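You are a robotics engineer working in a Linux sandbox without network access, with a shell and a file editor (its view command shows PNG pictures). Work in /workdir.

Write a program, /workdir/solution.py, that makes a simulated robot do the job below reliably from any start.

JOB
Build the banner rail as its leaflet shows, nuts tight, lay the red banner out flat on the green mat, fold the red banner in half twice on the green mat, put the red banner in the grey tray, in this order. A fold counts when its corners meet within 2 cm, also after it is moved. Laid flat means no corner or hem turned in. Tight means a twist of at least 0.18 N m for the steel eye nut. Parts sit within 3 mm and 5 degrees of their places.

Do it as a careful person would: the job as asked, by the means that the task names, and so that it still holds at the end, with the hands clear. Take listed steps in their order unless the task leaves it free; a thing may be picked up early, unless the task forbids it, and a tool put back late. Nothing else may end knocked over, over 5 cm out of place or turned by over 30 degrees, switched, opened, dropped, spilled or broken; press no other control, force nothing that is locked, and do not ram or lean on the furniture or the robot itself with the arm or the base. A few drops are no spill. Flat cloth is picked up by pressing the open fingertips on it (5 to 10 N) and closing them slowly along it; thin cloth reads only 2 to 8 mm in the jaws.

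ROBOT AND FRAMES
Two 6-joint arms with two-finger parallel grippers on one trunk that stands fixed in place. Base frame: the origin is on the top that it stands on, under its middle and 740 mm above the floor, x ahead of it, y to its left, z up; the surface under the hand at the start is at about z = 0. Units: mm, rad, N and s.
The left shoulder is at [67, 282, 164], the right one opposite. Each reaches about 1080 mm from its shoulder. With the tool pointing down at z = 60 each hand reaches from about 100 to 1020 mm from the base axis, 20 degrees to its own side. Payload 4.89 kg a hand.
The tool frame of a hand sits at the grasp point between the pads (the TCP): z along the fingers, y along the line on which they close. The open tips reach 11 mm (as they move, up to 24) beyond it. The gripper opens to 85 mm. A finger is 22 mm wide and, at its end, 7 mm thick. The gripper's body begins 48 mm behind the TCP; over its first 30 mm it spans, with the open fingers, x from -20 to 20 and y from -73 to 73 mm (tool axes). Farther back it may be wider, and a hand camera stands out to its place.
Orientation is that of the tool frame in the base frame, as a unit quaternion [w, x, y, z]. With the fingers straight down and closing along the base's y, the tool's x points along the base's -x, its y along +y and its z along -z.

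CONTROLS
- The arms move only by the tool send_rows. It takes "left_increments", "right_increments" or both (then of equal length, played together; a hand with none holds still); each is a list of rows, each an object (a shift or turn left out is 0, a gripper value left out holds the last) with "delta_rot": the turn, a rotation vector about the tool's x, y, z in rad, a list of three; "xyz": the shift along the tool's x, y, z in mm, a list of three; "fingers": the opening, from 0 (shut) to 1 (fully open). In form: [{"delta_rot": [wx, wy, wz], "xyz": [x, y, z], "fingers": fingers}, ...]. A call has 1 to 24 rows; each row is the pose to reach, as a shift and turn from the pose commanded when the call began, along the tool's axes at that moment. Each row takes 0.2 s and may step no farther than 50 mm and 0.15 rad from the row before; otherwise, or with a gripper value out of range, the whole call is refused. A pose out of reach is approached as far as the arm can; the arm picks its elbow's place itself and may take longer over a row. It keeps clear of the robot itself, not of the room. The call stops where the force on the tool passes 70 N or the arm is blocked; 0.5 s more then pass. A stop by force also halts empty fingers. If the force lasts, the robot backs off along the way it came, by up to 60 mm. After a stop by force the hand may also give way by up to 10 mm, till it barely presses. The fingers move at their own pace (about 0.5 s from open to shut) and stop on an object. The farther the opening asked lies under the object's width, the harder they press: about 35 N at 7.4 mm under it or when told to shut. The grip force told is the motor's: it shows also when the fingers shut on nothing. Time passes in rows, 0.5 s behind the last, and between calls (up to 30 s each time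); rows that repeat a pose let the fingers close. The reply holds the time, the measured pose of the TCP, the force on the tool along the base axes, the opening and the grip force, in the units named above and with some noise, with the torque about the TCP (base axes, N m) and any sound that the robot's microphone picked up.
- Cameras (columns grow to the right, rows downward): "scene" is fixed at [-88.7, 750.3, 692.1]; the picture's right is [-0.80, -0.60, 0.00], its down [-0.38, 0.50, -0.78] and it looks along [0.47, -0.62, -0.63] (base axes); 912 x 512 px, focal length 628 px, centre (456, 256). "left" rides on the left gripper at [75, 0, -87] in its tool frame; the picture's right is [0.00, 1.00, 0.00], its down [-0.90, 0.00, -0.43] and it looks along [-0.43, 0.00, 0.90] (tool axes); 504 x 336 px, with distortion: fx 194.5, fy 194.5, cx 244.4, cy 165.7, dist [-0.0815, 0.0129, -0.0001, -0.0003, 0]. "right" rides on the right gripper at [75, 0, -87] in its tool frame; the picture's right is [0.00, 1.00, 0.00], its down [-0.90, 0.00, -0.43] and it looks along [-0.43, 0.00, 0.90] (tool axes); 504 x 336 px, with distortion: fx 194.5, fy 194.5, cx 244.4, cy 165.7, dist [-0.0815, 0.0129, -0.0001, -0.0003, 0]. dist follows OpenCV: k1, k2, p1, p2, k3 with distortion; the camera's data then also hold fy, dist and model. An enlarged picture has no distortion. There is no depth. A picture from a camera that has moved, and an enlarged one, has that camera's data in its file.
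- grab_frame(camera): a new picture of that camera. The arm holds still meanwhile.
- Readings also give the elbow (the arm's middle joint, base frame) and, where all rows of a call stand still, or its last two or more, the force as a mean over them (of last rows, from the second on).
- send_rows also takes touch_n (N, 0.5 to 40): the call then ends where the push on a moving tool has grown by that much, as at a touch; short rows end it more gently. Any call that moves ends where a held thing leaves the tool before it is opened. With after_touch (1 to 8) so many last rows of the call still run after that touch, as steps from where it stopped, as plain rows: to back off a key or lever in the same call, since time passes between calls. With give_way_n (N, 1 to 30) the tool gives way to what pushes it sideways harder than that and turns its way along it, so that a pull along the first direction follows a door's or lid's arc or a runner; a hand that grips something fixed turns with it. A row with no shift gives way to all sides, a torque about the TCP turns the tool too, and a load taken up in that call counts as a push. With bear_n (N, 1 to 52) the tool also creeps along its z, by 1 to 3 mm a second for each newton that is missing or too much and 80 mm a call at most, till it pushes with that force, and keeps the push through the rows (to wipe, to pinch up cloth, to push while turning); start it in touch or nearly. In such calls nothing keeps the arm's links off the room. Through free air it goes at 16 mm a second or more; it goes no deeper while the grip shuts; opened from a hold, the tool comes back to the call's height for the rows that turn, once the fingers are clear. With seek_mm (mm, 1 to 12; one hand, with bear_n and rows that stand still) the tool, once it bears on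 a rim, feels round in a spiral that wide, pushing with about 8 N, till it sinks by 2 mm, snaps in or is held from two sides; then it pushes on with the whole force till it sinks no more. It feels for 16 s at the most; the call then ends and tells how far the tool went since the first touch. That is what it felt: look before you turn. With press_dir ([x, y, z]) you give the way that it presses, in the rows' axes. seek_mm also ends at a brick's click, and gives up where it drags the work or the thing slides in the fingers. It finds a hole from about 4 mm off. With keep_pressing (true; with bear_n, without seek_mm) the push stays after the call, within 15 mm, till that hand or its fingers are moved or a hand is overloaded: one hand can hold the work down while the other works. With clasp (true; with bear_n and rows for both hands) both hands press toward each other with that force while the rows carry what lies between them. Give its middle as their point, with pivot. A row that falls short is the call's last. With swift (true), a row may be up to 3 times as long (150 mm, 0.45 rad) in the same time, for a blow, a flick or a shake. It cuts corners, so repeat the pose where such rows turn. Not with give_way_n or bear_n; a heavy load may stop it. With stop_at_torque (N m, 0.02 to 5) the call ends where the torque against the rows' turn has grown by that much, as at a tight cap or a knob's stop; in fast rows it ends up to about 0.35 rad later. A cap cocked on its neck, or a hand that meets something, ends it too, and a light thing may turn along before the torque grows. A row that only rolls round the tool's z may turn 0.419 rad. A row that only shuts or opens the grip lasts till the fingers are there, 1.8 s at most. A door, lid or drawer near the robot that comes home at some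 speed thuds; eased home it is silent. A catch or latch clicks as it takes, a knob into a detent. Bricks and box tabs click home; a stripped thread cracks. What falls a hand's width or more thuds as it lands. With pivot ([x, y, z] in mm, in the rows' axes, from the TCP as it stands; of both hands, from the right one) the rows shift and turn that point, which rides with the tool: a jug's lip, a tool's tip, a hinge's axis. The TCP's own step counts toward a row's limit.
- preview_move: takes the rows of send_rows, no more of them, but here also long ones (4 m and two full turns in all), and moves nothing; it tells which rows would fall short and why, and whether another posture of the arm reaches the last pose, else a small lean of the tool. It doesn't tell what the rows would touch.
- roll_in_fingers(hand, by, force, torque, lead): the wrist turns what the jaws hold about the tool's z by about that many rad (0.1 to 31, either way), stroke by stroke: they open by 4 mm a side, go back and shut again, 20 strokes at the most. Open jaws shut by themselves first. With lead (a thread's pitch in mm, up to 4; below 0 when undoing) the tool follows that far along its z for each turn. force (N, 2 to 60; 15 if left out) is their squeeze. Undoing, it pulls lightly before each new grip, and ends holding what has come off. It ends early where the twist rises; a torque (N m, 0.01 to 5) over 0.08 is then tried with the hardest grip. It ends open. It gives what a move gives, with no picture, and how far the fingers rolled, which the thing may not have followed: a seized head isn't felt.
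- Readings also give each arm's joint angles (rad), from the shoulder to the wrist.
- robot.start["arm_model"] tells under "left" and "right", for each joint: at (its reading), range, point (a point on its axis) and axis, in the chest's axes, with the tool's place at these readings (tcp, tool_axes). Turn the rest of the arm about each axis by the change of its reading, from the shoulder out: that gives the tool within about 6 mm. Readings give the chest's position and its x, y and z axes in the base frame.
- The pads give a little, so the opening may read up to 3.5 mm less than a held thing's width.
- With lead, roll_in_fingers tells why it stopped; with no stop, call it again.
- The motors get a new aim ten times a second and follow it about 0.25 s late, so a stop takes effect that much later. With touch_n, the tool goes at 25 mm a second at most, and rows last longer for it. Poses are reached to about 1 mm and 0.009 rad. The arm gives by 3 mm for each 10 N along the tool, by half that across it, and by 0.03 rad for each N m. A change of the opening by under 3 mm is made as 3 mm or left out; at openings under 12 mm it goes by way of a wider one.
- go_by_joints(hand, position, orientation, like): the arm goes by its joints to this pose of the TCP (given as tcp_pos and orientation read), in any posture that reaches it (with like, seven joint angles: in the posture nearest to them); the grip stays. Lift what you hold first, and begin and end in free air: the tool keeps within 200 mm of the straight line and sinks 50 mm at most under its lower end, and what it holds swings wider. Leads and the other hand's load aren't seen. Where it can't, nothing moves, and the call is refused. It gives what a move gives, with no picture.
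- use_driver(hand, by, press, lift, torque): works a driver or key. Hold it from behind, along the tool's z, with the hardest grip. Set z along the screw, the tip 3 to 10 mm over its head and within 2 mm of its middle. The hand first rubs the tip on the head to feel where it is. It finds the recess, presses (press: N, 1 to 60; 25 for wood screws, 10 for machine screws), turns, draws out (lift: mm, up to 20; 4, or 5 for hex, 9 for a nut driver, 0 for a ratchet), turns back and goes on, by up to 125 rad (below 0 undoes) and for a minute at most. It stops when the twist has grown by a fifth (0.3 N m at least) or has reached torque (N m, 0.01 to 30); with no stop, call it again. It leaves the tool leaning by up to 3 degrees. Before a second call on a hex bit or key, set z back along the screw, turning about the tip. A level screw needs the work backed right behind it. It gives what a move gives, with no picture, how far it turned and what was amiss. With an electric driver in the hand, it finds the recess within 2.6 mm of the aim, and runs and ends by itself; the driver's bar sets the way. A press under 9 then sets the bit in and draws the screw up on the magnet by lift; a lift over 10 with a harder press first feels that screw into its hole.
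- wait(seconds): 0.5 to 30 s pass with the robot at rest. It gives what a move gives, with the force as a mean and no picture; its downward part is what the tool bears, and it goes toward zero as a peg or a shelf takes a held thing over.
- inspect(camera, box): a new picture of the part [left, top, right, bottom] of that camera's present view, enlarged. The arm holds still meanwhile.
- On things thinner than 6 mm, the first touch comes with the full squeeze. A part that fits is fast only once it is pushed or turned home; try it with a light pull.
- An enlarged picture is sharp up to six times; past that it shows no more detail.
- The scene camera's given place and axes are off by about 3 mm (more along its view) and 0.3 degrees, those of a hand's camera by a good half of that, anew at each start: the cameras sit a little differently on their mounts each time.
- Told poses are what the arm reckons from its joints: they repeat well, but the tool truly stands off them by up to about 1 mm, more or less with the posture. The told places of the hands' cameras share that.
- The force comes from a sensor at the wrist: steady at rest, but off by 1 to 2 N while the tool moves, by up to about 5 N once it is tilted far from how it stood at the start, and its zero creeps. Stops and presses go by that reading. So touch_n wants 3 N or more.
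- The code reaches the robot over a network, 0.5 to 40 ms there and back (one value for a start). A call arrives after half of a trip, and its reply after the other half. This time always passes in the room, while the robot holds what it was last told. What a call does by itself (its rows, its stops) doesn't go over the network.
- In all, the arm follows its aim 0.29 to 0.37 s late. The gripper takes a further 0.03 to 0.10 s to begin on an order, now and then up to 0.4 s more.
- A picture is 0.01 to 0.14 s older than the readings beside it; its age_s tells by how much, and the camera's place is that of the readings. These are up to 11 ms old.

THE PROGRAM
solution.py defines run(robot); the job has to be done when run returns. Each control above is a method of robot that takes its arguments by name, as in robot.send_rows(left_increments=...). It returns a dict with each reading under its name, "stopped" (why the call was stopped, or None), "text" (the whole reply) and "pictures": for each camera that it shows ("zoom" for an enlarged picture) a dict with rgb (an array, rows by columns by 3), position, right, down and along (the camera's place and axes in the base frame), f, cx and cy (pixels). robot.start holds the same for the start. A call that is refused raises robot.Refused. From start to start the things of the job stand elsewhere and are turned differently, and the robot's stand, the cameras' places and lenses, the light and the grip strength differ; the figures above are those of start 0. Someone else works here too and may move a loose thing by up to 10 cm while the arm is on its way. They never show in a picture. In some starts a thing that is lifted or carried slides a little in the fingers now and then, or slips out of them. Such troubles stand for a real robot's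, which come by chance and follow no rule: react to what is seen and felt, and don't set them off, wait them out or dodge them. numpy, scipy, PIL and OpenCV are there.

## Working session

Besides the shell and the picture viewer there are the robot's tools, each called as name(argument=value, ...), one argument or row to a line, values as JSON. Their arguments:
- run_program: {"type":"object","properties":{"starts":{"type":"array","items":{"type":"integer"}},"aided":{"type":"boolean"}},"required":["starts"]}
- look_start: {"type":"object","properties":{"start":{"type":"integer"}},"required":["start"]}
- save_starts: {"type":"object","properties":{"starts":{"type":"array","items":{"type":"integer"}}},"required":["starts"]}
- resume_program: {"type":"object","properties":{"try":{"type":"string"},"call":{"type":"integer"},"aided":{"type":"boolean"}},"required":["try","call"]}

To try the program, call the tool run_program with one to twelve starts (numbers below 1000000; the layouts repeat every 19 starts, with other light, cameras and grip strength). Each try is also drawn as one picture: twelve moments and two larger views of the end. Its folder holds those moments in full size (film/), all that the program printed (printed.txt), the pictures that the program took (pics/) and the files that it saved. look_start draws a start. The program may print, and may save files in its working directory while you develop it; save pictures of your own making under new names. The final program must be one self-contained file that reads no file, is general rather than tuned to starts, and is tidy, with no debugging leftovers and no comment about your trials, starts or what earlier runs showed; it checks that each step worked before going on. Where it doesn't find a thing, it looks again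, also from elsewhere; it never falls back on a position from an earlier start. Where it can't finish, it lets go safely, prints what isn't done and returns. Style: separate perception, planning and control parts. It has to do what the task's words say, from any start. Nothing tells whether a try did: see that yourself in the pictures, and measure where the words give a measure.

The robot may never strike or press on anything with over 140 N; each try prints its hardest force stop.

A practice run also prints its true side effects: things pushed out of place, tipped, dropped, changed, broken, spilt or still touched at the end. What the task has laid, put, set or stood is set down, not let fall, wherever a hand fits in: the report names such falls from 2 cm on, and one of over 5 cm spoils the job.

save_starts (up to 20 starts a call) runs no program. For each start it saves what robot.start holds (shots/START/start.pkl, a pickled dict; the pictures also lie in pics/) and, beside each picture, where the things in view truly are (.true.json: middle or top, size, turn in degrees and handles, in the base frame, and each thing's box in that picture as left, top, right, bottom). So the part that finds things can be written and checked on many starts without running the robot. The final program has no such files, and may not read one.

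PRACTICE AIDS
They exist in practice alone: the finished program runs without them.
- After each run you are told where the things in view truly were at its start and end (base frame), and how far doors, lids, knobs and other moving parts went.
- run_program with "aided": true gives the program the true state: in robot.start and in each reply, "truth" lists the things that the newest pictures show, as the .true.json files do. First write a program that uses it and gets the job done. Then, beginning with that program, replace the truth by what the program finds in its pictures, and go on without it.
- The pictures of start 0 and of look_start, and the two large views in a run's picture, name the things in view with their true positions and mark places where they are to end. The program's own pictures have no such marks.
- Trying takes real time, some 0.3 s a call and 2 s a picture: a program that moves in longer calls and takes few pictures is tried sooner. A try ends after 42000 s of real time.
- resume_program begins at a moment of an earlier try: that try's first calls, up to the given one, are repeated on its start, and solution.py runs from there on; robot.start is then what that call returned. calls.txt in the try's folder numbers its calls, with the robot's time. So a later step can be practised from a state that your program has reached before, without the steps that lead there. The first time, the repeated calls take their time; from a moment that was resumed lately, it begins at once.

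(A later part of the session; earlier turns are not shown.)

run_program(
  starts=[1000,1001,1002,1003,1004,1005,1006,1007,1008,1009,1010,1011],
)

```text
start 1000: the program ran to its end; ended at 629 s after 404 calls; force stops 0; side effects: none; picture: runs/065_start1000/film.png
truly, at the start (base frame, mm): black clamp strip middle [364.0, 271.0, 5.0], turned -1.0 degrees; white nylon spacer middle [446.0, 372.0, 5.0], turned 63.0 degrees; white nylon spacer middle [176.0, 391.0, 5.0], turned -85.0 degrees; steel eye nut middle [37.0, 172.0, 8.0], turned -7.0 degrees; steel eye nut middle [375.0, 348.0, 8.0], turned 125.0 degrees; red banner middle [367.0, -94.0, 25.0], its own corners [[288.0, -198.0, 4.0], [391.0, -157.0, 4.0], [525.0, -120.0, 6.0], [369.0, -22.0, 29.0]], 23% lying open; green mat top [372.0, -150.0, 3.0], turned -90.0 degrees; banner rail leaflet middle [644.0, 150.0, 133.0], turned -90.0 degrees; banner rail middle [372.0, 185.0, 29.0], turned 0.0 degrees
truly, at the end (base frame, mm): black clamp strip middle [371.0, 184.0, 28.0], turned 0.0 degrees; white nylon spacer middle [256.0, 186.0, 38.0], turned 10.0 degrees; white nylon spacer middle [486.0, 185.0, 38.0], turned 109.0 degrees; steel eye nut middle [256.0, 186.0, 63.0], turned 3.0 degrees; steel eye nut middle [486.0, 184.0, 63.0], turned 173.0 degrees; red banner middle [430.0, -581.0, 9.0], its own corners [[545.0, -615.0, 13.0], [543.0, -629.0, 5.0], [544.0, -626.0, 8.0], [537.0, -629.0, 16.0]], 25% lying open; green mat top [372.0, -150.0, 3.0], turned -90.0 degrees; grey tray top [401.0, -581.0, 4.0], turned -84.0 degrees; banner rail middle [371.0, 185.0, 29.0], turned 0.0 degrees; grey tray middle [401.0, -581.0, 18.0], turned -84.0 degrees; banner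 rail leaflet middle [644.0, 150.0, 133.0], turned -90.0 degrees
trying again: a move was cut short: stopped in row 7 (right hand): the held thing left the tool; the commanded pose is now the measured one
trying again: a move was cut short: stopped in row 5 (right hand): the held thing left the tool; the commanded pose is now the measured one
trying again: the standing nut slipped
done: the rail is built and the banner lies folded in the tray

start 1001: the program ran to its end; ended at 94 s after 95 calls; force stops 0; side effects: none; picture: runs/065_start1001/film.png
truly, at the start (base frame, mm): black clamp strip middle [297.0, 254.0, 5.0], turned 179.0 degrees; white nylon spacer middle [365.0, 319.0, 5.0], turned 155.0 degrees; steel eye nut middle [259.0, 411.0, 8.0], turned 128.0 degrees; steel eye nut middle [90.0, 282.0, 8.0], turned 79.0 degrees; red banner middle [314.0, -169.0, 24.0], its own corners [[216.0, -249.0, 4.0], [309.0, -219.0, 4.0], [466.0, -239.0, 4.0], [333.0, -106.0, 39.0]], 24% lying open; grey tray top [319.0, -582.0, 4.0], turned -82.0 degrees; banner rail leaflet middle [594.0, 150.0, 133.0], turned -90.0 degrees
truly, at the end (base frame, mm): black clamp strip middle [322.0, 184.0, 29.0], turned -180.0 degrees; white nylon spacer middle [207.0, 184.0, 38.0], turned 82.0 degrees; steel eye nut middle [259.0, 411.0, 8.0], turned 128.0 degrees; red banner middle [314.0, -169.0, 24.0], its own corners [[216.0, -249.0, 4.0], [309.0, -219.0, 4.0], [466.0, -239.0, 4.0], [333.0, -106.0, 39.0]], 24% lying open; green mat top [322.0, -150.0, 3.0], turned -90.0 degrees; grey tray top [319.0, -582.0, 4.0], turned -82.0 degrees
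not done: the rail, and laying out, folding and putting away the banner (no spacer was found)

start 1002: the program ran to its end; ended at 1274 s after 794 calls; force stops 0; side effects: none; picture: runs/065_start1002/film.png
truly, at the start (base frame, mm): black clamp strip middle [323.0, 244.0, 5.0], turned -1.0 degrees; white nylon spacer middle [378.0, 402.0, 5.0], turned -44.0 degrees; steel eye nut middle [282.0, 403.0, 8.0], turned 101.0 degrees; steel eye nut middle [423.0, 355.0, 8.0], turned 171.0 degrees; red banner middle [326.0, -177.0, 23.0], its own corners [[211.0, -254.0, 4.0], [317.0, -257.0, 4.0], [479.0, -253.0, 4.0], [343.0, -102.0, 4.0]], 31% lying open; green mat top [322.0, -150.0, 3.0], turned -90.0 degrees; grey tray top [358.0, -594.0, 4.0], turned -96.0 degrees; banner rail leaflet middle [594.0, 150.0, 133.0], turned -90.0 degrees; banner rail middle [322.0, 185.0, 29.0], turned 0.0 degrees
truly, at the end (base frame, mm): black clamp strip middle [321.0, 186.0, 28.0], turned 0.0 degrees; white nylon spacer middle [206.0, 186.0, 38.0], turned -72.0 degrees; white nylon spacer middle [436.0, 186.0, 38.0], turned -105.0 degrees; steel eye nut middle [437.0, 186.0, 63.0], turned 179.0 degrees; steel eye nut middle [206.0, 185.0, 63.0], turned 1.0 degrees; red banner middle [386.0, -605.0, 9.0], its own corners [[482.0, -675.0, 8.0], [493.0, -673.0, 7.0], [492.0, -676.0, 5.0], [485.0, -653.0, 11.0]], 27% lying open; green mat top [322.0, -150.0, 3.0], turned -90.0 degrees; grey tray top [358.0, -594.0, 4.0], turned -96.0 degrees; banner rail middle [322.0, 185.0, 29.0], turned 0.0 degrees; grey tray middle [358.0, -594.0, 18.0], turned -96.0 degrees; banner rail leaflet middle [594.0, 150.0, 133.0], turned -90.0 degrees
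trying again: the standing nut slipped
trying again: a move was cut short: stopped in row 5 (right hand): the held thing left the tool; the commanded pose is now the measured one
trying again: the fingers did not get the banner
trying again: the fingers did not get the banner
trying again: the fingers did not get the banner
trying again: the banner is no longer where it was seen
trying again: the fingers did not get the banner
trying again: the fingers did not get the banner
done: the rail is built and the banner lies folded in the tray

start 1003: the program ran to its end; ended at 527 s after 303 calls; force stops 0; side effects: none; picture: runs/065_start1003/film.png
truly, at the start (base frame, mm): black clamp strip middle [300.0, 311.0, 5.0], turned 4.0 degrees; white nylon spacer middle [300.0, 430.0, 5.0], turned 51.0 degrees; white nylon spacer middle [260.0, 397.0, 5.0], turned -105.0 degrees; steel eye nut middle [381.0, 442.0, 8.0], turned -59.0 degrees; steel eye nut middle [477.0, 400.0, 8.0], turned 154.0 degrees; red banner middle [340.0, -57.0, 23.0], its own corners [[254.0, -171.0, 4.0], [360.0, -141.0, 4.0], [504.0, -59.0, 4.0], [342.0, 12.0, 29.0]], 24% lying open; green mat top [372.0, -100.0, 3.0], turned -90.0 degrees; grey tray top [465.0, -527.0, 4.0], turned -78.0 degrees; banner rail leaflet middle [644.0, 200.0, 133.0], turned -90.0 degrees; banner rail middle [372.0, 235.0, 29.0], turned 0.0 degrees
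truly, at the end (base frame, mm): black clamp strip middle [372.0, 235.0, 28.0], turned 0.0 degrees; white nylon spacer middle [487.0, 235.0, 38.0], turned -27.0 degrees; steel eye nut middle [486.0, 235.0, 63.0], turned 0.0 degrees; steel eye nut middle [256.0, 236.0, 63.0], turned -1.0 degrees; red banner middle [493.0, -520.0, 8.0], its own corners [[608.0, -557.0, 18.0], [608.0, -563.0, 5.0], [609.0, -565.0, 7.0], [600.0, -567.0, 18.0]], 26% lying open; green mat top [372.0, -100.0, 3.0], turned -90.0 degrees; grey tray top [465.0, -527.0, 4.0], turned -78.0 degrees; banner rail middle [372.0, 235.0, 29.0], turned 0.0 degrees; grey tray middle [465.0, -527.0, 18.0], turned -78.0 degrees; banner rail leaflet middle [647.0, 201.0, 133.0], turned -90.0 degrees
done: the rail is built and the banner lies folded in the tray

start 1004: the program ran to its end; ended at 612 s after 352 calls; force stops 0; side effects: none; picture: runs/065_start1004/film.png
truly, at the start (base frame, mm): black clamp strip middle [372.0, 307.0, 5.0], turned 0.0 degrees; white nylon spacer middle [173.0, 244.0, 5.0], turned -60.0 degrees; white nylon spacer middle [538.0, 456.0, 5.0], turned -4.0 degrees; steel eye nut middle [387.0, 450.0, 8.0], turned 37.0 degrees; steel eye nut middle [263.0, 356.0, 8.0], turned 108.0 degrees; red banner middle [349.0, -110.0, 24.0], its own corners [[230.0, -148.0, 4.0], [325.0, -173.0, 4.0], [469.0, -217.0, 4.0], [399.0, -54.0, 20.0]], 23% lying open; green mat top [372.0, -100.0, 3.0], turned -90.0 degrees; grey tray top [461.0, -539.0, 4.0], turned -93.0 degrees; banner rail leaflet middle [644.0, 200.0, 133.0], turned -90.0 degrees; banner rail middle [372.0, 235.0, 29.0], turned 0.0 degrees
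truly, at the end (base frame, mm): black clamp strip middle [372.0, 235.0, 28.0], turned 0.0 degrees; white nylon spacer middle [257.0, 235.0, 38.0], turned -125.0 degrees; white nylon spacer middle [486.0, 235.0, 38.0], turned -48.0 degrees; steel eye nut middle [487.0, 235.0, 63.0], turned 1.0 degrees; steel eye nut middle [257.0, 235.0, 63.0], turned 4.0 degrees; red banner middle [488.0, -549.0, 8.0], its own corners [[598.0, -598.0, 12.0], [578.0, -595.0, 6.0], [595.0, -611.0, 5.0], [592.0, -613.0, 6.0]], 26% lying open; green mat top [372.0, -100.0, 3.0], turned -90.0 degrees; grey tray top [461.0, -539.0, 4.0], turned -93.0 degrees; banner rail middle [372.0, 235.0, 29.0], turned 0.0 degrees; grey tray middle [461.0, -539.0, 18.0], turned -93.0 degrees; banner rail leaflet middle [644.0, 200.0, 133.0], turned -90.0 degrees
done: the rail is built and the banner lies folded in the tray

start 1005: the program ran to its end; ended at 552 s after 313 calls; force stops 0; side effects: none; picture: runs/065_start1005/film.png
truly, at the start (base frame, mm): black clamp strip middle [303.0, 340.0, 5.0], turned 4.0 degrees; white nylon spacer middle [214.0, 421.0, 5.0], turned 60.0 degrees; white nylon spacer middle [422.0, 392.0, 5.0], turned 169.0 degrees; steel eye nut middle [490.0, 322.0, 8.0], turned 15.0 degrees; steel eye nut middle [407.0, 451.0, 8.0], turned 106.0 degrees; red banner middle [354.0, -109.0, 25.0], its own corners [[235.0, -164.0, 4.0], [343.0, -169.0, 5.0], [484.0, -204.0, 4.0], [401.0, -43.0, 16.0]], 25% lying open; green mat top [372.0, -100.0, 3.0], turned -90.0 degrees; grey tray top [476.0, -521.0, 4.0], turned -70.0 degrees; banner rail leaflet middle [644.0, 200.0, 133.0], turned -90.0 degrees; banner rail middle [372.0, 235.0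, 29.0], turned 0.0 degrees
truly, at the end (base frame, mm): black clamp strip middle [373.0, 235.0, 28.0], turned 0.0 degrees; white nylon spacer middle [488.0, 234.0, 38.0], turned -111.0 degrees; white nylon spacer middle [258.0, 236.0, 38.0], turned 106.0 degrees; steel eye nut middle [258.0, 236.0, 63.0], turned 0.0 degrees; steel eye nut middle [488.0, 235.0, 63.0], turned -1.0 degrees; red banner middle [506.0, -518.0, 8.0], its own corners [[625.0, -533.0, 11.0], [627.0, -537.0, 5.0], [628.0, -537.0, 9.0], [623.0, -540.0, 9.0]], 26% lying open; green mat top [372.0, -100.0, 3.0], turned -90.0 degrees; grey tray top [476.0, -521.0, 4.0], turned -70.0 degrees; banner rail middle [373.0, 235.0, 29.0], turned 0.0 degrees; grey tray middle [476.0, -521.0, 18.0], turned -70.0 degrees; banner rail leaflet middle [644.0, 200.0, 133.0], turned -90.0 degrees
trying again: the standing nut is no longer where it was seen
done: the rail is built and the banner lies folded in the tray

start 1006: the program ran to its end; ended at 707 s after 447 calls; force stops 0; side effects: none; picture: runs/065_start1006/film.png
truly, at the start (base frame, mm): black clamp strip middle [372.0, 307.0, 5.0], turned 0.0 degrees; white nylon spacer middle [177.0, 214.0, 5.0], turned -117.0 degrees; white nylon spacer middle [449.0, 355.0, 5.0], turned -151.0 degrees; steel eye nut middle [250.0, 361.0, 8.0], turned -32.0 degrees; steel eye nut middle [279.0, 450.0, 8.0], turned 72.0 degrees; red banner middle [447.0, -120.0, 23.0], its own corners [[352.0, -218.0, 4.0], [455.0, -202.0, 4.0], [529.0, -165.0, 4.0], [427.0, 10.0, 4.0]], 28% lying open; green mat top [372.0, -100.0, 3.0], turned -90.0 degrees; banner rail leaflet middle [644.0, 200.0, 133.0], turned -90.0 degrees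; banner rail middle [372.0, 235.0, 29.0], turned 0.0 degrees
truly, at the end (base frame, mm): black clamp strip middle [370.0, 236.0, 28.0], turned 0.0 degrees; white nylon spacer middle [486.0, 236.0, 38.0], turned -169.0 degrees; white nylon spacer middle [257.0, 236.0, 38.0], turned 161.0 degrees; steel eye nut middle [256.0, 236.0, 63.0], turned 3.0 degrees; steel eye nut middle [486.0, 236.0, 63.0], turned 0.0 degrees; red banner middle [354.0, -509.0, 9.0], its own corners [[461.0, -565.0, 12.0], [458.0, -574.0, 5.0], [460.0, -570.0, 10.0], [452.0, -577.0, 13.0]], 25% lying open; green mat top [372.0, -100.0, 3.0], turned -90.0 degrees; grey tray top [329.0, -503.0, 4.0], turned -95.0 degrees; banner rail middle [371.0, 236.0, 29.0], turned 0.0 degrees; grey tray middle [329.0, -503.0, 18.0], turned -95.0 degrees; banner rail leaflet middle [644.0, 200.0, 133.0], turned -90.0 degrees
trying again: a move was cut short: stopped in row 4 (right hand): the held thing left the tool; the commanded pose is now the measured one
trying again: a move was cut short: stopped in row 5 (right hand): the held thing left the tool; the commanded pose is now the measured one
trying again: a move was cut short: stopped in row 5 (right hand): the held thing left the tool; the commanded pose is now the measured one
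done: the rail is built and the banner lies folded in the tray

start 1007: the program ran to its end; ended at 1664 s after 961 calls; force stops 0; side effects: none; picture: runs/065_start1007/film.png
truly, at the start (base frame, mm): black clamp strip middle [348.0, 297.0, 5.0], turned 1.0 degrees; white nylon spacer middle [368.0, 423.0, 5.0], turned 15.0 degrees; steel eye nut middle [273.0, 437.0, 8.0], turned 161.0 degrees; steel eye nut middle [389.0, 364.0, 8.0], turned 29.0 degrees; red banner middle [347.0, -36.0, 23.0], its own corners [[218.0, -102.0, 4.0], [331.0, -54.0, 4.0], [498.0, -105.0, 4.0], [369.0, 24.0, 39.0]], 24% lying open; green mat top [372.0, -100.0, 3.0], turned -90.0 degrees; grey tray top [327.0, -535.0, 4.0], turned -103.0 degrees; banner rail leaflet middle [644.0, 200.0, 133.0], turned -90.0 degrees
truly, at the end (base frame, mm): black clamp strip middle [371.0, 236.0, 28.0], turned 0.0 degrees; white nylon spacer middle [485.0, 236.0, 38.0], turned -52.0 degrees; steel eye nut middle [486.0, 236.0, 63.0], turned 1.0 degrees; steel eye nut middle [256.0, 236.0, 63.0], turned 4.0 degrees; red banner middle [354.0, -546.0, 9.0], its own corners [[444.0, -626.0, 15.0], [440.0, -632.0, 5.0], [442.0, -634.0, 8.0], [436.0, -631.0, 17.0]], 26% lying open; green mat top [372.0, -100.0, 3.0], turned -90.0 degrees; grey tray top [327.0, -535.0, 4.0], turned -103.0 degrees; banner rail middle [371.0, 236.0, 29.0], turned 0.0 degrees; grey tray middle [327.0, -535.0, 18.0], turned -103.0 degrees; banner rail leaflet middle [654.0, 203.0, 133.0], turned -90.0 degrees
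trying again: the first fold is not even
trying again: the fingers did not get the banner
trying again: the banner slipped out of the right hand
trying again: the first fold is not even
trying again: the fingers did not get the banner
trying again: the first fold is not even
done: the rail is built and the banner lies folded in the tray

start 1008: the program ran to its end; ended at 1497 s after 914 calls; force stops 0; side effects: none; picture: runs/065_start1008/film.png
truly, at the start (base frame, mm): black clamp strip middle [274.0, 326.0, 5.0], turned 2.0 degrees; white nylon spacer middle [481.0, 351.0, 5.0], turned 51.0 degrees; white nylon spacer middle [385.0, 391.0, 5.0], turned -67.0 degrees; steel eye nut middle [201.0, 441.0, 8.0], turned -91.0 degrees; steel eye nut middle [267.0, 393.0, 8.0], turned -107.0 degrees; red banner middle [366.0, -69.0, 24.0], its own corners [[283.0, -182.0, 4.0], [388.0, -138.0, 4.0], [530.0, -93.0, 4.0], [363.0, -4.0, 37.0]], 23% lying open; green mat top [372.0, -100.0, 3.0], turned -90.0 degrees; banner rail leaflet middle [648.0, 215.0, 133.0], turned -91.0 degrees; banner rail middle [372.0, 235.0, 29.0], turned 0.0 degrees
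truly, at the end (base frame, mm): black clamp strip middle [371.0, 235.0, 28.0], turned 0.0 degrees; white nylon spacer middle [256.0, 235.0, 38.0], turned 2.0 degrees; white nylon spacer middle [485.0, 235.0, 38.0], turned -109.0 degrees; steel eye nut middle [486.0, 235.0, 63.0], turned -3.0 degrees; steel eye nut middle [256.0, 236.0, 63.0], turned -2.0 degrees; red banner middle [410.0, -541.0, 9.0], its own corners [[511.0, -611.0, 5.0], [507.0, -610.0, 8.0], [517.0, -597.0, 18.0], [492.0, -595.0, 7.0]], 26% lying open; green mat top [372.0, -100.0, 3.0], turned -90.0 degrees; grey tray top [387.0, -535.0, 4.0], turned -96.0 degrees; banner rail middle [371.0, 235.0, 29.0], turned 0.0 degrees; grey tray middle [387.0, -535.0, 18.0], turned -96.0 degrees; banner rail leaflet middle [648.0, 215.0, 133.0], turned -91.0 degrees
trying again: the fingers did not get the banner
trying again: the fingers did not get the banner
trying again: the fingers did not get the banner
trying again: the fingers did not get the banner
done: the rail is built and the banner lies folded in the tray

start 1009: the program ran to its end; ended at 1794 s after 1104 calls; force stops 0; side effects: none; picture: runs/065_start1009/film.png
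truly, at the start (base frame, mm): black clamp strip middle [368.0, 299.0, 5.0], turned -2.0 degrees; white nylon spacer middle [593.0, 460.0, 5.0], turned 127.0 degrees; white nylon spacer middle [241.0, 399.0, 5.0], turned -10.0 degrees; steel eye nut middle [484.0, 400.0, 8.0], turned 90.0 degrees; steel eye nut middle [328.0, 450.0, 8.0], turned 117.0 degrees; red banner middle [361.0, -111.0, 27.0], its own corners [[287.0, -202.0, 4.0], [369.0, -169.0, 4.0], [480.0, -174.0, 7.0], [373.0, -75.0, 52.0]], 21% lying open; green mat top [372.0, -100.0, 3.0], turned -90.0 degrees; grey tray top [452.0, -519.0, 4.0], turned -91.0 degrees; banner rail middle [372.0, 235.0, 29.0], turned 0.0 degrees; banner rail leaflet middle [644.0, 200.0, 133.0], turned -90.0 degrees
truly, at the end (base frame, mm): black clamp strip middle [371.0, 236.0, 28.0], turned 0.0 degrees; white nylon spacer middle [486.0, 236.0, 38.0], turned -36.0 degrees; white nylon spacer middle [256.0, 236.0, 38.0], turned 176.0 degrees; steel eye nut middle [256.0, 236.0, 63.0], turned -4.0 degrees; steel eye nut middle [486.0, 236.0, 63.0], turned 1.0 degrees; red banner middle [397.0, -49.0, 6.0], its own corners [[257.0, -255.0, 4.0], [521.0, -263.0, 4.0], [519.0, 168.0, 14.0], [271.0, 134.0, 4.0]], 94% lying open; green mat top [372.0, -100.0, 3.0], turned -90.0 degrees; grey tray top [452.0, -519.0, 4.0], turned -91.0 degrees; banner rail middle [371.0, 236.0, 29.0], turned 0.0 degrees; grey tray middle [452.0, -519.0, 18.0], turned -91.0 degrees; banner rail leaflet middle [644.0, 200.0, 133.0], turned -90.0 degrees
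trying again: the fingers did not get the banner
trying again: the fingers did not get the banner
trying again: the fingers did not get the banner
trying again: the fingers did not get the banner
not done: the banner is not folded in the tray (the banner did not come flat and folded)

start 1010: the program ran to its end; ended at 758 s after 475 calls; force stops 0; side effects: none; picture: runs/065_start1010/film.png
truly, at the start (base frame, mm): black clamp strip middle [281.0, 273.0, 5.0], turned -8.0 degrees; white nylon spacer middle [319.0, 386.0, 5.0], turned -124.0 degrees; white nylon spacer middle [304.0, 342.0, 5.0], turned -88.0 degrees; steel eye nut middle [383.0, 407.0, 8.0], turned 104.0 degrees; steel eye nut middle [250.0, 381.0, 8.0], turned 20.0 degrees; red banner middle [312.0, -154.0, 25.0], its own corners [[256.0, -279.0, 4.0], [343.0, -218.0, 4.0], [473.0, -159.0, 4.0], [303.0, -81.0, 16.0]], 25% lying open; green mat top [322.0, -150.0, 3.0], turned -90.0 degrees; grey tray top [424.0, -589.0, 4.0], turned -95.0 degrees; banner rail leaflet middle [599.0, 197.0, 133.0], turned -90.0 degrees; banner rail middle [322.0, 185.0, 29.0], turned 0.0 degrees
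truly, at the end (base frame, mm): black clamp strip middle [323.0, 186.0, 28.0], turned 0.0 degrees; white nylon spacer middle [437.0, 185.0, 38.0], turned -177.0 degrees; steel eye nut middle [438.0, 185.0, 63.0], turned -1.0 degrees; steel eye nut middle [208.0, 186.0, 63.0], turned 2.0 degrees; red banner middle [456.0, -601.0, 9.0], its own corners [[557.0, -664.0, 10.0], [549.0, -680.0, 9.0], [555.0, -676.0, 9.0], [549.0, -675.0, 10.0]], 26% lying open; green mat top [322.0, -150.0, 3.0], turned -90.0 degrees; grey tray top [424.0, -589.0, 4.0], turned -95.0 degrees; banner rail middle [323.0, 185.0, 29.0], turned 0.0 degrees; grey tray middle [424.0, -589.0, 18.0], turned -95.0 degrees; banner rail leaflet middle [599.0, 197.0, 133.0], turned -90.0 degrees
trying again: the left hand did not get where it was sent
trying again: the left hand did not get where it was sent
trying again: the left hand did not get where it was sent
trying again: the left hand did not get where it was sent
trying again: the left hand did not get where it was sent
trying again: the left hand did not get where it was sent
trying again: the left hand did not get where it was sent
trying again: the left hand did not get where it was sent
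trying again: the left hand did not get where it was sent
trying again: the left hand did not get where it was sent
trying again: the left hand did not get where it was sent
done: the rail is built and the banner lies folded in the tray

start 1011: the program ran to its end; ended at 800 s after 456 calls; force stops 0; side effects: none; picture: runs/065_start1011/film.png
truly, at the start (base frame, mm): black clamp strip middle [284.0, 264.0, 5.0], turned 1.0 degrees; white nylon spacer middle [377.0, 425.0, 5.0], turned -130.0 degrees; steel eye nut middle [263.0, 392.0, 8.0], turned 166.0 degrees; steel eye nut middle [450.0, 377.0, 8.0], turned 155.0 degrees; red banner middle [323.0, -114.0, 22.0], its own corners [[215.0, -198.0, 4.0], [311.0, -188.0, 4.0], [486.0, -181.0, 4.0], [342.0, -17.0, 4.0]], 33% lying open; grey tray top [346.0, -604.0, 4.0], turned -77.0 degrees; banner rail leaflet middle [600.0, 178.0, 133.0], turned -91.0 degrees
truly, at the end (base frame, mm): black clamp strip middle [320.0, 185.0, 28.0], turned 0.0 degrees; steel eye nut middle [436.0, 185.0, 63.0], turned 0.0 degrees; steel eye nut middle [206.0, 186.0, 63.0], turned 0.0 degrees; red banner middle [373.0, -595.0, 9.0], its own corners [[489.0, -627.0, 12.0], [491.0, -630.0, 5.0], [493.0, -629.0, 9.0], [485.0, -640.0, 8.0]], 26% lying open; green mat top [322.0, -150.0, 3.0], turned -90.0 degrees; grey tray top [346.0, -604.0, 4.0], turned -77.0 degrees; banner rail middle [321.0, 186.0, 29.0], turned 0.0 degrees; grey tray middle [346.0, -604.0, 18.0], turned -77.0 degrees; banner rail leaflet middle [600.0, 178.0, 133.0], turned -91.0 degrees
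done: the rail is built and the banner lies folded in the tray
```

```bash
cd /workdir; cp -r src /tmp/src_v10; ls runs/065_start1001 runs/065_start1001/pics | head -80; ls runs/065_start1004/pics | tail -30; tail -5 runs/065_start1004/calls.txt; cat dev/pk.py; cat dev/lib.py
```

```text
runs/065_start1001:
calls.txt
film
film.png
pics
printed.txt
solution.py

runs/065_start1001/pics:
000_left.json
000_left.png
000_right.json
000_right.png
000_scene.json
000_scene.png
001_left.json
001_left.png
002_right.json
002_right.png
004_right.json
004_right.png
006_zoom.json
006_zoom.png
007_zoom.json
007_zoom.png
008_zoom.json
008_zoom.png
009_zoom.json
009_zoom.png
011_zoom.json
011_zoom.png
014_zoom.json
014_zoom.png
015_zoom.json
015_zoom.png
016_zoom.json
016_zoom.png
017_zoom.json
017_zoom.png
018_zoom.json
018_zoom.png
019_zoom.json
019_zoom.png
020_zoom.json
020_zoom.png
021_zoom.json
021_zoom.png
025_zoom.json
025_zoom.png
027_zoom.json
027_zoom.png
029_zoom.json
029_zoom.png
032_zoom.json
032_zoom.png
034_zoom.json
034_zoom.png
038_zoom.json
038_zoom.png
041_zoom.json
041_zoom.png
043_zoom.json
043_zoom.png
045_zoom.json
045_zoom.png
049_zoom.json
049_zoom.png
062_zoom.json
062_zoom.png
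064_zoom.json
064_zoom.png
068_zoom.json
068_zoom.png
081_zoom.json
081_zoom.png
083_zoom.json
083_zoom.png
084_zoom.json
084_zoom.png
085_zoom.json
345_zoom.json
345_zoom.png
347_zoom.json
347_zoom.png
352_zoom.json
352_zoom.png
354_zoom.json
354_zoom.png
355_zoom.json
355_zoom.png
356_zoom.json
356_zoom.png
357_zoom.json
357_zoom.png
360_zoom.json
360_zoom.png
368_zoom.json
368_zoom.png
374_zoom.json
374_zoom.png
380_zoom.json
380_zoom.png
382_right.json
382_right.png
384_zoom.json
384_zoom.png
395_right.json
395_right.png
399_zoom.json
399_zoom.png
348 602.1 s grab_frame
349 607.0 s send_rows
350 609.5 s send_rows
351 611.6 s send_rows
352 611.6 s inspect
import sys,cv2,numpy as np,glob,os,pickle
def sheet(files,cols=3,scale=1.0,out='/workdir/view/a.png'):
    ims=[]
    for f in files:
        if f.endswith('.pkl'):
            d=pickle.load(open(f,'rb')); im=(cv2.imdecode(d['pic']['png'],1) if 'png' in d['pic'] else d['pic']['rgb'])[:,:,::-1].copy()
        else: im=cv2.imread(f)
        im=cv2.resize(im,(int(504*scale),int(504*scale*im.shape[0]/im.shape[1])),interpolation=cv2.INTER_AREA if scale<=1 else cv2.INTER_CUBIC)
        tag=[p for p in f.split('/') if 'start' in p]
        cv2.putText(im,(tag[0].split('start')[1] if tag else '')+' '+os.path.basename(f)[:-4],(4,14),0,0.45,(0,255,255),1)
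        ims.append(im)
    H=max(i.shape[0] for i in ims)
    ims=[np.pad(i,((0,H-i.shape[0]),(0,0),(0,0))) for i in ims]
    while len(ims)%cols: ims.append(ims[0]*0)
    cv2.imwrite(out,np.vstack([np.hstack(ims[i:i+cols]) for i in range(0,len(ims),cols)]))
if __name__=='__main__':
    sheet(sys.argv[3:],int(sys.argv[1]),float(sys.argv[2]))
import glob,pickle,sys,os,time,json
src=''.join(open(f).read() for f in sorted(glob.glob('/workdir/src/*.py')))
exec(compile(src,'src','exec'),globals())
def load(f):
    d=pickle.load(open(f,'rb'))
    if 'png' in d['pic']: d['pic']['rgb']=cv2.imdecode(d['pic']['png'],1)
    tr=d.get('truth') or []; d['truth']=tr['things'] if isinstance(tr,dict) else tr; return d
def tru(d,name): return [t for t in d['truth'] if name in t['name']]
def draw(view,edges,im=None,col=(0,255,0)):
    im=cv2.resize(view.rgb[:,:,::-1],None,fx=2,fy=2,interpolation=cv2.INTER_CUBIC) if im is None else im
    for p in view.project(edges[:,:3]): cv2.circle(im,tuple(int(round(v*2+0.5)) for v in p),1,col,-1)
    return im
def crop(view,im,P,half,size=260):
    c=view.project(P)*2; w=half*view.scale(P)*2
    return cv2.warpAffine(im,np.array([[size/2/w,0,size/2-c[0]*size/2/w],[0,size/2/w,size/2-c[1]*size/2/w]]),(size,size))
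def label(im,t):
    for k,l in enumerate(t.split('\n')): cv2.putText(im,l,(3,13+14*k),0,0.42,(0,255,255),1)
    return im
def sheet(ims,cols,out='/workdir/view/a.png'):
    H=max(i.shape[0] for i in ims); W=max(i.shape[1] for i in ims)
    ims=[np.pad(i,((0,H-i.shape[0]),(0,W-i.shape[1]),(0,0))) for i in ims]
    while len(ims)%cols: ims.append(ims[0]*0)
    cv2.imwrite(out,np.vstack([np.hstack(ims[i:i+cols]) for i in range(0,len(ims),cols)]))
np.set_printoptions(precision=2,suppress=True,linewidth=160)
def alltruth(R):
    T={}
    for f in sorted(glob.glob(R+'/*.pkl')):
        for t in load(f)['truth']: T[(t['name'],tuple(t.get('centre',t.get('top'))))]=t
    return {'truth':list(T.values())}
def rail_of(d): return np.array([t for t in d['truth'] if t['name']=='banner rail'][0]['centre'])
def view_of(d): return View(d['pic'],d['mount'] if d.get('mount') is not None else np.zeros(6))
```

```bash
cd /workdir; cat src/60_rail.py
```

```text
# ======================================================================================
# Control: handling the parts of the kit
# ======================================================================================

LEFT_PARK = (at_height(ARM_BASE["left"] + 480 * direction(2.25), 350), tool(2.25))
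RIGHT_STANDBY = (vec(380, -330, 300), tool(0))
OVERVIEW = (vec(345, 0, 440), tool(0))
# Poses from which the table is searched, each with the areas (middle, half size) enlarged from there.
SEARCHES = (
    ((vec(450, 170, 360), tool(0)), ((380, 350, 105, 210), (560, 350, 105, 210), (430, -30, 160, 200))),
    ((vec(230, 170, 360), tool(math.pi, -0.15)), ((210, 350, 105, 210), (30, 300, 105, 200), (140, -30, 160, 200))),
    ((vec(330, 260, 300), tool(math.pi / 2, -0.15)), ((160, 400, 180, 130), (480, 400, 180, 130), (330, 200, 250, 100))),
    ((vec(400, -300, 360), tool(0)), ((380, -300, 170, 250), (380, -600, 170, 150))),
)


class Bench:
    """Finds, takes and sets down the parts of the kit, and keeps the idle arm out of the way."""

    def __init__(self, arms, eyes, scene):
        self.arms, self.eyes, self.scene = arms, eyes, scene
        self.held = None

    def clear_for(self, hand):
        idle = other(hand)
        pose = LEFT_PARK if idle == "left" else RIGHT_STANDBY
        if norm(self.arms.position(idle) - pose[0]) > 30:
            self.arms.travel({idle: pose}, 200)

    def reach(self, hand, position, axes, clearance=140.0, **options):
        self.arms.travel({hand: (position, axes)}, clearance, **options)

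    def overview(self):
        for shift in (vec(0, 0, 0), vec(40, -120, 30), vec(-40, 60, 30)):
            self.arms.travel({"left": LEFT_PARK, "right": (OVERVIEW[0] + shift, OVERVIEW[1])},
                             340 if self.scene.mat is None else 200)
            view = self.eyes.whole("right")
            mat = find_mat([view])
            if mat:
                self.scene.overview, self.scene.mat = view, mat
                self.scene.leaflet = self.arms.leaflet = find_leaflet(view, mat)
                self.scene.tray = find_tray(view, beside(mat), vec(260, 200))
                return
        raise Failed("the green mat was not found")

    def search(self, enough, strip_is_loose=False):
        """Looks over the table, pose by pose, until enough() holds."""
        scene, views = self.scene, []
        self.clear_for("right")
        scene.parts = []
        for pose, areas in SEARCHES:
            self.arms.travel({"right": pose}, 200)
            new = [(self.eyes.area("right", vec(x, y), vec(dx, dy)), vec(x, y), vec(dx, dy)) for x, y, dx, dy in areas]
            views += [view for view, _, _ in new]
            if strip_is_loose:
                if not scene.studs:
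                    scene.rail = find_bar(views, RAIL_TOP, RAIL_SIZE, True) or scene.rail
                scene.strip = find_strip(views)
                if scene.strip:
                    scene.strip.floor = scene.floor_at(scene.strip.xy)
            covered = [Box(box.xy, box.angle, box.size + 14) for box in scene.covered()]
            for view, centre, half in new:
                for xy in find_specks(view, centre, half + 25, covered, scene.posts):
                    if all(norm(xy - part.xy) > 25 for part in scene.parts):
                        part = fit_part(self.eyes.spot("right", at_height(xy, 10), 40), xy, scene.floor_at(xy))
                        if part and scene.rail_is_clear_of(part):
                            scene.note(part)
            if len(views) > 3 * strip_is_loose and enough():
                return True
        return False

    def calibrate(self):
        """Measures how the right camera sits on its hand, by turning it over the mat's grid."""
        for _ in range(2):
            spot, pictures = at_height(self.scene.free_spot((60, 60)).xy, MAT_TOP), []
            for roll, height, aside in ((-2.3, 80, 0), (-0.75, 45, 0), (0.8, 80, 0), (2.35, 45, 0), (2.35, 170, 60)):
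                yaw = arm_heading("right", spot) + roll
                self.reach("right", spot + at_height(direction(yaw) * aside, height), tool(yaw), 0 if pictures else 200)
                pictures.append(self.eyes.spot("right", spot, 30).picture)
            mount, disagreement = calibrate_mount(pictures, spot)
            if disagreement < 0.8:
                self.eyes.mount["right"] = mount
                return
            self.overview()

    def look_down(self, point, radius):
        """A picture from close above with the right hand, which leans where it cannot stand upright."""
        self.clear_for("right")
        yaw = heading(point[:2] - ARM_BASE["right"])
        for yaw, pitch in ((0.0, 0.0), (yaw, -0.3), (yaw, -0.6)):
            axes = tool(yaw, pitch)
            position = point + at_height(direction(yaw) * 20, 0) - 75 * axes[:, 2]
            if reach_margin("right", position, axes) > 5 and norm(position[:2] - ARM_BASE["left"]) > 190:
                break
        self.reach("right", position, axes, 120)
        return self.eyes.spot("right", point, radius)

    def choose_grasp(self, part):
        for grasp in grasp_options(part, self.scene)[:60]:
            route = self.arms.route(grasp.hand, (grasp.hover, grasp.axes), 140.0)
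            self.clear_for(grasp.hand)
            if self.arms.can_follow(grasp.hand, route[1:] + [(grasp.position, grasp.axes)]):
                return grasp
        self.scene.forget(part.xy)
        raise Mishap(f"no hand reaches the {part.kind}")

    def check_from_hover(self, grasp):
        """The part as seen from above the grasp."""
        part = grasp.part
        view = self.eyes.spot(grasp.hand, at_height(part.xy, part.floor + 10), 38)
        if part.kind == "strip":
            seen = fit_outline(view, strip_sides(part.floor), part.xy, 6, part.angle + vec(-0.03, 0, 0.03))
            aside = abs((seen.xy - part.xy) @ across(direction(part.angle)))
            seen = part if seen.score > 0.3 and aside < (1.5 if grasp.is_plain() else 6) else None
        else:
            self.scene.forget(part.xy)
            seen = fit_part(view, part.xy, part.floor)
            if seen:
                self.scene.note(seen)
        if seen is None:
            self.scene.parts = []
            raise Mishap(f"the {part.kind} is no longer where it was seen")
        return seen

    def take(self, part):
        """Grips and lifts a part; returns the grasp."""
        for _ in range(3):
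            grasp = self.choose_grasp(part)
            self.reach(grasp.hand, grasp.hover, grasp.axes, opening=grasp.hold.opening)
            seen = self.check_from_hover(grasp)
            if seen.kind == part.kind and norm(seen.xy - part.xy) < 10 and (
                    part.kind == "flat spacer" or abs(math.sin(seen.angle - part.angle)) < 0.35):
                return self.grip(grasp.renewed(seen))
            part = seen
        raise Mishap(f"the {part.kind} looks different at each look")

    def grip(self, grasp):
        arms, hand = self.arms, grasp.hand
        arms.move(hand, grasp.position - 36 * grasp.axes[:, 2], grasp.axes)
        arms.move(hand, grasp.position, grasp.axes, touch_n=8)
        if norm(arms.position(hand) - grasp.position) < 3:
            arms.move(hand, opening=0)
            if self.holds(grasp):
                grasp.position, grasp.axes = arms.position(hand), arms.axes(hand)
                self.held = grasp
                self.scene.forget(grasp.part.xy)
                arms.move(hand, grasp.position + 8 * UP - 25 * grasp.axes[:, 2], step=20)
                self.expect_held()
                return grasp
        self.scene.missed.append(grasp)
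        self.let_go(hand, grasp.hold.opening + 4)
        raise Mishap(f"the fingers missed the {grasp.part.kind}")

    def holds(self, grasp):
        return -3.6 < self.arms.width(grasp.hand) - grasp.hold.width < 1.5

    def expect_held(self):
        if not self.holds(self.held):
            raise Mishap(f"the {self.held.part.kind} slipped")

    def lower(self, hand, position, touch_n=5.0):
        """Goes straight down to a touch, a little past the position at most; returns how far above it ended."""
        self.arms.move(hand, position - 3 * UP, touch_n=touch_n)
        return self.arms.position(hand)[2] - position[2]

    def let_go(self, hand, opening):
        self.arms.move(hand, opening=opening)
        self.arms.shift(hand, -50 * self.arms.axes(hand)[:, 2])
        if self.held and self.held.hand == hand:
            self.held = None

    def set_aside(self):
        """Puts the held part on a bare spot of the mat, turned so that the right hand takes it easily."""
        grasp = self.held
        part, hand = grasp.part, grasp.hand
        spot = self.scene.free_spot(STRIP_SIZE + 20 if part.kind == "strip" else (70, 70))
        turns = np.arange(0, 6, math.pi / 3) if part.kind == "flat spacer" else spot.angle - part.angle + vec(0, math.pi)
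        poses = []
        for turned in turns:
            axes = turn(UP * turned) @ (leaned(grasp.axes, grasp.towards, -0.9) if part.kind == "tipped spacer" else grasp.axes)
            offset = axes @ grasp.axes.T @ (grasp.position - at_height(part.xy, part.floor + 7))
            position = at_height(spot.xy, MAT_TOP + 7) + offset
            cramped = max(0.0, 30 - reach_margin(hand, position, axes))
            poses.append((abs(wrist_roll(hand, position, axes)) + cramped, turned, position, axes))
        _, turned, position, axes = min(poses, key=lambda pose: pose[0])
        self.clear_for(hand)
        self.reach(hand, position + 16 * UP, axes, 130 if self.scene.posts else 95, step=60)
        self.expect_held()
        self.lower(hand, position - 5 * UP, 4.0)
        placed = Sighting(spot.xy, part.angle + turned, 1.0, part.kind.replace("tipped", "flat"), MAT_TOP)
        if part.kind == "strip":
            self.scene.strip = placed
        else:
            self.scene.note(placed)
        self.let_go(hand, grasp.hold.opening + 6)

    def drag_aside(self, strip):
        """Presses on the strip and draws it away from the rail; from the groove beside the mat it goes lengthwise."""
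        arms, rail = self.arms, self.scene.rail
        along, side = rail.local(strip.xy)
        position, axes = by_tips(at_height(strip.xy, STRIP_THICKNESS), tool(rail.angle))
        self.clear_for("right")
        self.reach("right", position + STUD_TOP * UP, axes, opening=0)
        in_groove = self.lower("right", position, 4.0) < 1 and self.scene.mat.outside(strip.xy) < 20
        goal = rail.point(-200, side) if in_groove else rail.point(along, side + math.copysign(45, side))
        arms.shift("right", at_height(goal - strip.xy, 0), step=norm(goal - strip.xy) / 18, bear_n=8)
        arms.move("right", arms.position("right") + 60 * UP)

    def stand_up(self):
        """Hands a lying nut to the left hand, which holds it by its eye and stands it on the mat."""
        arms, grasp, part = self.arms, self.held, self.held.part
        foot, axis, _ = part_frame(part.kind, part.xy, part.angle, part.floor)
        eye_in_hand = grasp.axes.T @ (foot + EYE_HEIGHT * axis - grasp.position) * (1, 0, 1)
        axis_in_hand = unit(grasp.axes.T @ axis * (1, 0, 1))
        spot = self.scene.free_spot((70, 70)).xy
        side = 1 if axis_in_hand[0] < 0 else -1
        giving = tool(side * math.pi / 2, -side * 0.93)
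        axis = giving @ axis_in_hand
        taking = np.c_[-1 * vec(1, 0, 0), np.cross(axis, vec(1, 0, 0)), -axis]
        meeting = at_height(spot, 150)
        self.reach("right", meeting - giving @ eye_in_hand, giving, 140, step=70)
        self.expect_held()
        arms.travel({"left": (meeting + 75 * axis, taking)}, 300, opening=26)
        arms.move("left", arms.position("right") + arms.axes("right") @ eye_in_hand + 16 * axis, taking, step=25)
        arms.move("left", opening=0)
        taken = Grasp(Sighting(spot, 0.0, 1.0, "standing nut", MAT_TOP), HOLDS["standing nut"][0], "left", 0.0)
        if not self.holds(taken):
            self.let_go("left", 30)
            raise Mishap("the left hand missed the nut's eye")
        self.let_go("right", 40)
        self.held = taken
        arms.move("right", at_height(spot + vec(0, -260), 220), tool(side * math.pi / 2, -side * 0.3), step=70, swing=0.2)
        arms.move("left", taken.position + 12 * UP, taken.axes, step=35)
        self.expect_held()
        self.lower("left", taken.position - 10 * UP, 4.0)
        self.scene.note(taken.part)
        self.let_go("left", 26)

    def recover(self):
        """After a mishap: sets down what is still held, and forgets places that may have changed."""
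        arms, grasp = self.arms, self.held
        if grasp and self.holds(grasp):
            try:
                self.set_aside()
            except Mishap:
                self.lower(grasp.hand, at_height(arms.position(grasp.hand), 26), 4.0)
        if self.held:
            self.let_go(grasp.hand, grasp.hold.opening + 6)
            self.scene.parts = []


# ======================================================================================
# Control: building the rail
# ======================================================================================

STRIP_TOP = RAIL_TOP + STRIP_THICKNESS
WRIST_RANGE = 2.85
THREAD_OVERRUN = 0.1  # the thread takes whole half turns and this much more; the eyes end along the rail
THREAD_PITCH, SNUG_TORQUE, TIGHT_TORQUE = 1.0, 0.13, 0.33


class RailBuilder:
    """Puts the strip, the spacers and the eye nuts on the rail's studs, as the leaflet shows."""

    def __init__(self, arms, eyes, scene, bench):
        self.arms, self.eyes, self.scene, self.bench = arms, eyes, scene, bench
        self.home = []

    def build(self):
        self.find_kit()
        self.bench.calibrate()
        self.achieve(self.fit_strip, self.has_strip, "the strip is not on the rail")
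        for index in range(2):
            self.achieve(lambda: self.fit_spacer(index), lambda: self.has_spacer(index), "a spacer is not on its stud")
        for index in range(2):
            self.achieve(lambda: self.fit_nut(index), lambda: len(self.scene.posts) > index, "an eye nut is not tight")

    def achieve(self, step, is_done, complaint):
        """Repeats a step until its result is seen."""
        for attempt in range(12):
            try:
                if attempt and is_done():
                    return
                step()
            except Mishap as mishap:
                print("trying again:", mishap)
                self.bench.recover()
        raise Failed(complaint)

    def find_kit(self):
        if not self.bench.search(lambda: self.scene.rail and self.scene.strip, strip_is_loose=True):
            raise Failed("the rail and its strip were not both found")

    def look_at_stud(self, xy, foot):
        """Where the stud near xy stands, and whether the strip and a spacer are on it."""
        view = self.bench.look_down(at_height(xy, STUD_TOP - 10), 32)
        seen = fit_outline(view, stud(foot), xy, 9, blur=0.6)
        if seen.score < 0.25:
            raise Mishap("a stud was not seen")
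        light = max(shade_round(view, at_height(seen.xy + side * 22 * self.scene.rail.basis[0], STRIP_TOP), 4.0)[1]
                    for side in (-1, 1))
        return seen.xy, light < 0.28, is_white(view, Sighting(seen.xy, 0.0, 1.0, "flat spacer", STRIP_TOP))

    def measure_rail(self, foot):
        """Measures both studs; tells whether the strip lies on them."""
        looks = [self.look_at_stud(self.scene.rail.point(s * STUD_OFFSET), foot) for s in (-1, 1)]
        span = looks[1][0] - looks[0][0]
        if abs(norm(span) - 2 * STUD_OFFSET) > 2:
            raise Mishap("the studs were not seen clearly")
        self.scene.studs = [look[0] for look in looks]
        self.home = self.home or list(self.scene.studs)
        self.scene.rail = Box(np.mean(self.scene.studs, 0), heading(span), RAIL_SIZE)
        return all(look[1] for look in looks)

    def measure_strip(self):
        strip, holes = self.scene.strip, []
        for angle in (strip.angle, strip.angle + math.pi):
            hole = at_height(strip.xy + STUD_OFFSET * direction(angle), strip.floor + STRIP_THICKNESS)
            view = self.bench.look_down(hole, 43)
            holes.append(fit_outline(view, strip_end(strip.floor), hole[:2], 9, angle + vec(-0.04, 0, 0.04), 0.6))
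        span = holes[0].xy - holes[1].xy
        if min(hole.score for hole in holes) < 0.25 or abs(norm(span) - 2 * STUD_OFFSET) > 2.5:
            raise Mishap("the strip's holes were not seen")
        return Sighting((holes[0].xy + holes[1].xy) / 2, heading(span), 1.0, "strip", strip.floor)

    def fit_strip(self):
        """Puts the strip on the studs; one that cannot be gripped as it lies is only drawn aside."""
        bench, scene = self.bench, self.scene
        if scene.strip is None:
            self.find_kit()
        cradle, half = scene.covered()[0], STRIP_SIZE[0] / 2 * direction(scene.strip.angle)
        if scene.strip.kind != "strip" or cradle.outside(scene.strip.xy) < 30:
            return bench.drag_aside(scene.strip)
        leaning = cradle.outside(scene.strip.xy + np.outer(np.linspace(-1, 1, 13), half)).min() < 12
        if leaning or not bench.choose_grasp(scene.strip).is_plain():
            bench.take(scene.strip)
            bench.set_aside()
        scene.studs = []
        self.measure_rail(RAIL_TOP)
        grasp = bench.take(self.measure_strip())
        self.thread_on(scene.rail.xy, RAIL_TOP, wrap(scene.rail.angle - grasp.part.angle, math.pi))
        bench.let_go("right", grasp.hold.opening)

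    def has_strip(self):
        self.scene.strip = None
        try:
            return self.measure_rail(STRIP_TOP)
        except Mishap:
            return False

    def thread_on(self, xy, seat, turned):
        """Lowers the held part, turned by this angle, over the studs until its underside is at the seat."""
        arms, bench, grasp = self.arms, self.bench, self.bench.held
        offset = grasp.axes.T @ (at_height(grasp.part.xy, grasp.part.floor) - grasp.position) * (1, 0, 1)
        axes = turn(UP * turned) @ grasp.axes
        seated = at_height(xy, seat) - axes @ offset
        above = seated + (STUD_TOP + 3 - seat) * UP
        bench.reach("right", above + 8 * UP, axes, above[2] + (40 if self.scene.posts else 15), step=60)
        arms.move("right", above, axes, step=12)
        bench.expect_held()
        if bench.lower("right", seated) > 1.3 and bench.holds(grasp):
            arms.roll("right", 0, 1, bear_n=8, seek_mm=3)
        if not bench.holds(grasp) or not -4 < arms.position("right")[2] - seated[2] < 2.2:
            arms.move("right", at_height(arms.position("right"), above[2] + 10), step=15)
            raise Mishap(f"the {grasp.part.kind} did not go on")

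    def fetch(self, kind, lying):
        """Gets a part of this kind into the right hand, upright; returns the grasp."""
        bench, scene = self.bench, self.scene

        def wanted():
            return [part for part in scene.parts if part.kind in (kind, lying)]

        for _ in range(4):
            if not wanted() and not bench.search(wanted):
                raise Failed(f"no {kind.split()[1]} was found")
            grasp = bench.take(min(wanted(), key=lambda part: (part.kind != kind, norm(part.xy - scene.mat.xy))))
            if grasp.is_plain() and grasp.part.kind == kind:
                return grasp
            if grasp.is_plain() and grasp.part.kind == "lying nut":
                bench.stand_up()
            else:
                bench.set_aside()
        raise Mishap(f"no {kind} is in the hand")

    def fit_spacer(self, index):
        grasp = self.fetch("flat spacer", "tipped spacer")
        self.thread_on(self.scene.studs[index], STRIP_TOP, -grasp.yaw)
        self.bench.let_go("right", grasp.hold.opening)

    def has_spacer(self, index):
        self.scene.studs[index], _, seen = self.look_at_stud(self.scene.studs[index], STRIP_TOP + SPACER_HEIGHT)
        return seen

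    def fit_nut(self, index):
        seat = STRIP_TOP + SPACER_HEIGHT
        if self.scene.posts:
            self.scene.studs[index] = self.look_at_stud(self.scene.studs[index], seat)[0]
        grasp = self.fetch("standing nut", "lying nut")
        wound = arm_heading("right", at_height(self.scene.studs[index], 90)) + WRIST_RANGE
        yaw = wound - (wound - self.scene.rail.angle - THREAD_OVERRUN) % math.pi
        self.thread_on(self.scene.studs[index], STUD_TOP - 2.2, yaw - grasp.yaw)
        self.screw_down(self.home[index])
        self.scene.posts.append(at_height(self.home[index], seat + EYE_HEIGHT + EYE_RADIUS + EYE_WIRE))

    def screw_down(self, home):
        """Starts the thread under a light push, then turns the nut half a turn at a time until it is tight."""
        arms = self.arms
        arms.roll("right", 0, 1, bear_n=6)
        height, turned = arms.position("right")[2], WRIST_RANGE - arms.joints("right")[-1]
        arms.roll("right", turned, 0.39, bear_n=6)
        for _ in range(18):
            if not self.regrip(home, height - THREAD_PITCH * turned / (2 * math.pi)):
                break
            rest, start = arms.twist("right"), arms.joints("right")[-1]
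            snug = arms.roll("right", math.pi, 0.4, bear_n=4, stop_at_torque=SNUG_TORQUE)["stopped"]
            if snug and self.tighten(rest):
                self.bench.let_go("right", 40)
                if turned < 3 * 2 * math.pi:
                    raise Failed("an eye nut jammed before it was down")
                return
            turned += arms.joints("right")[-1] - start
        self.bench.let_go("right", 40)
        raise Mishap("the nut did not come tight")

    def regrip(self, xy, height):
        """Lets the nut's eye go, turns back by half a turn and takes it again."""
        position, axes = at_height(xy, height), leveled(self.arms.aim["right"][1])
        stages = [(position, axes, None), (None, None, 40)]
        stages += [(None, axes @ turn(UP * -math.pi * k / 2)) for k in (1, 2)] + [(None, None, 0)]
        self.arms.follow([{"right": stage} for stage in stages], swing=0.42)
        return self.bench.holds(self.bench.held)

    def tighten(self, rest):
        """Turns on slowly; tells whether the full twist was reached before the wrist ran out of room."""
        arms = self.arms
        while arms.joints("right")[-1] < 2.9:
            twist = arms.twist("right") - rest
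            if twist < -0.06:
                arms.roll("right", 0.07, 0.04)
            elif twist > TIGHT_TORQUE - 0.04 or arms.roll("right", min(0.7, 3.0 - arms.joints("right")[-1]), 0.03,
                                                         stop_at_torque=TIGHT_TORQUE - twist)["stopped"]:
                return True
        return False
```

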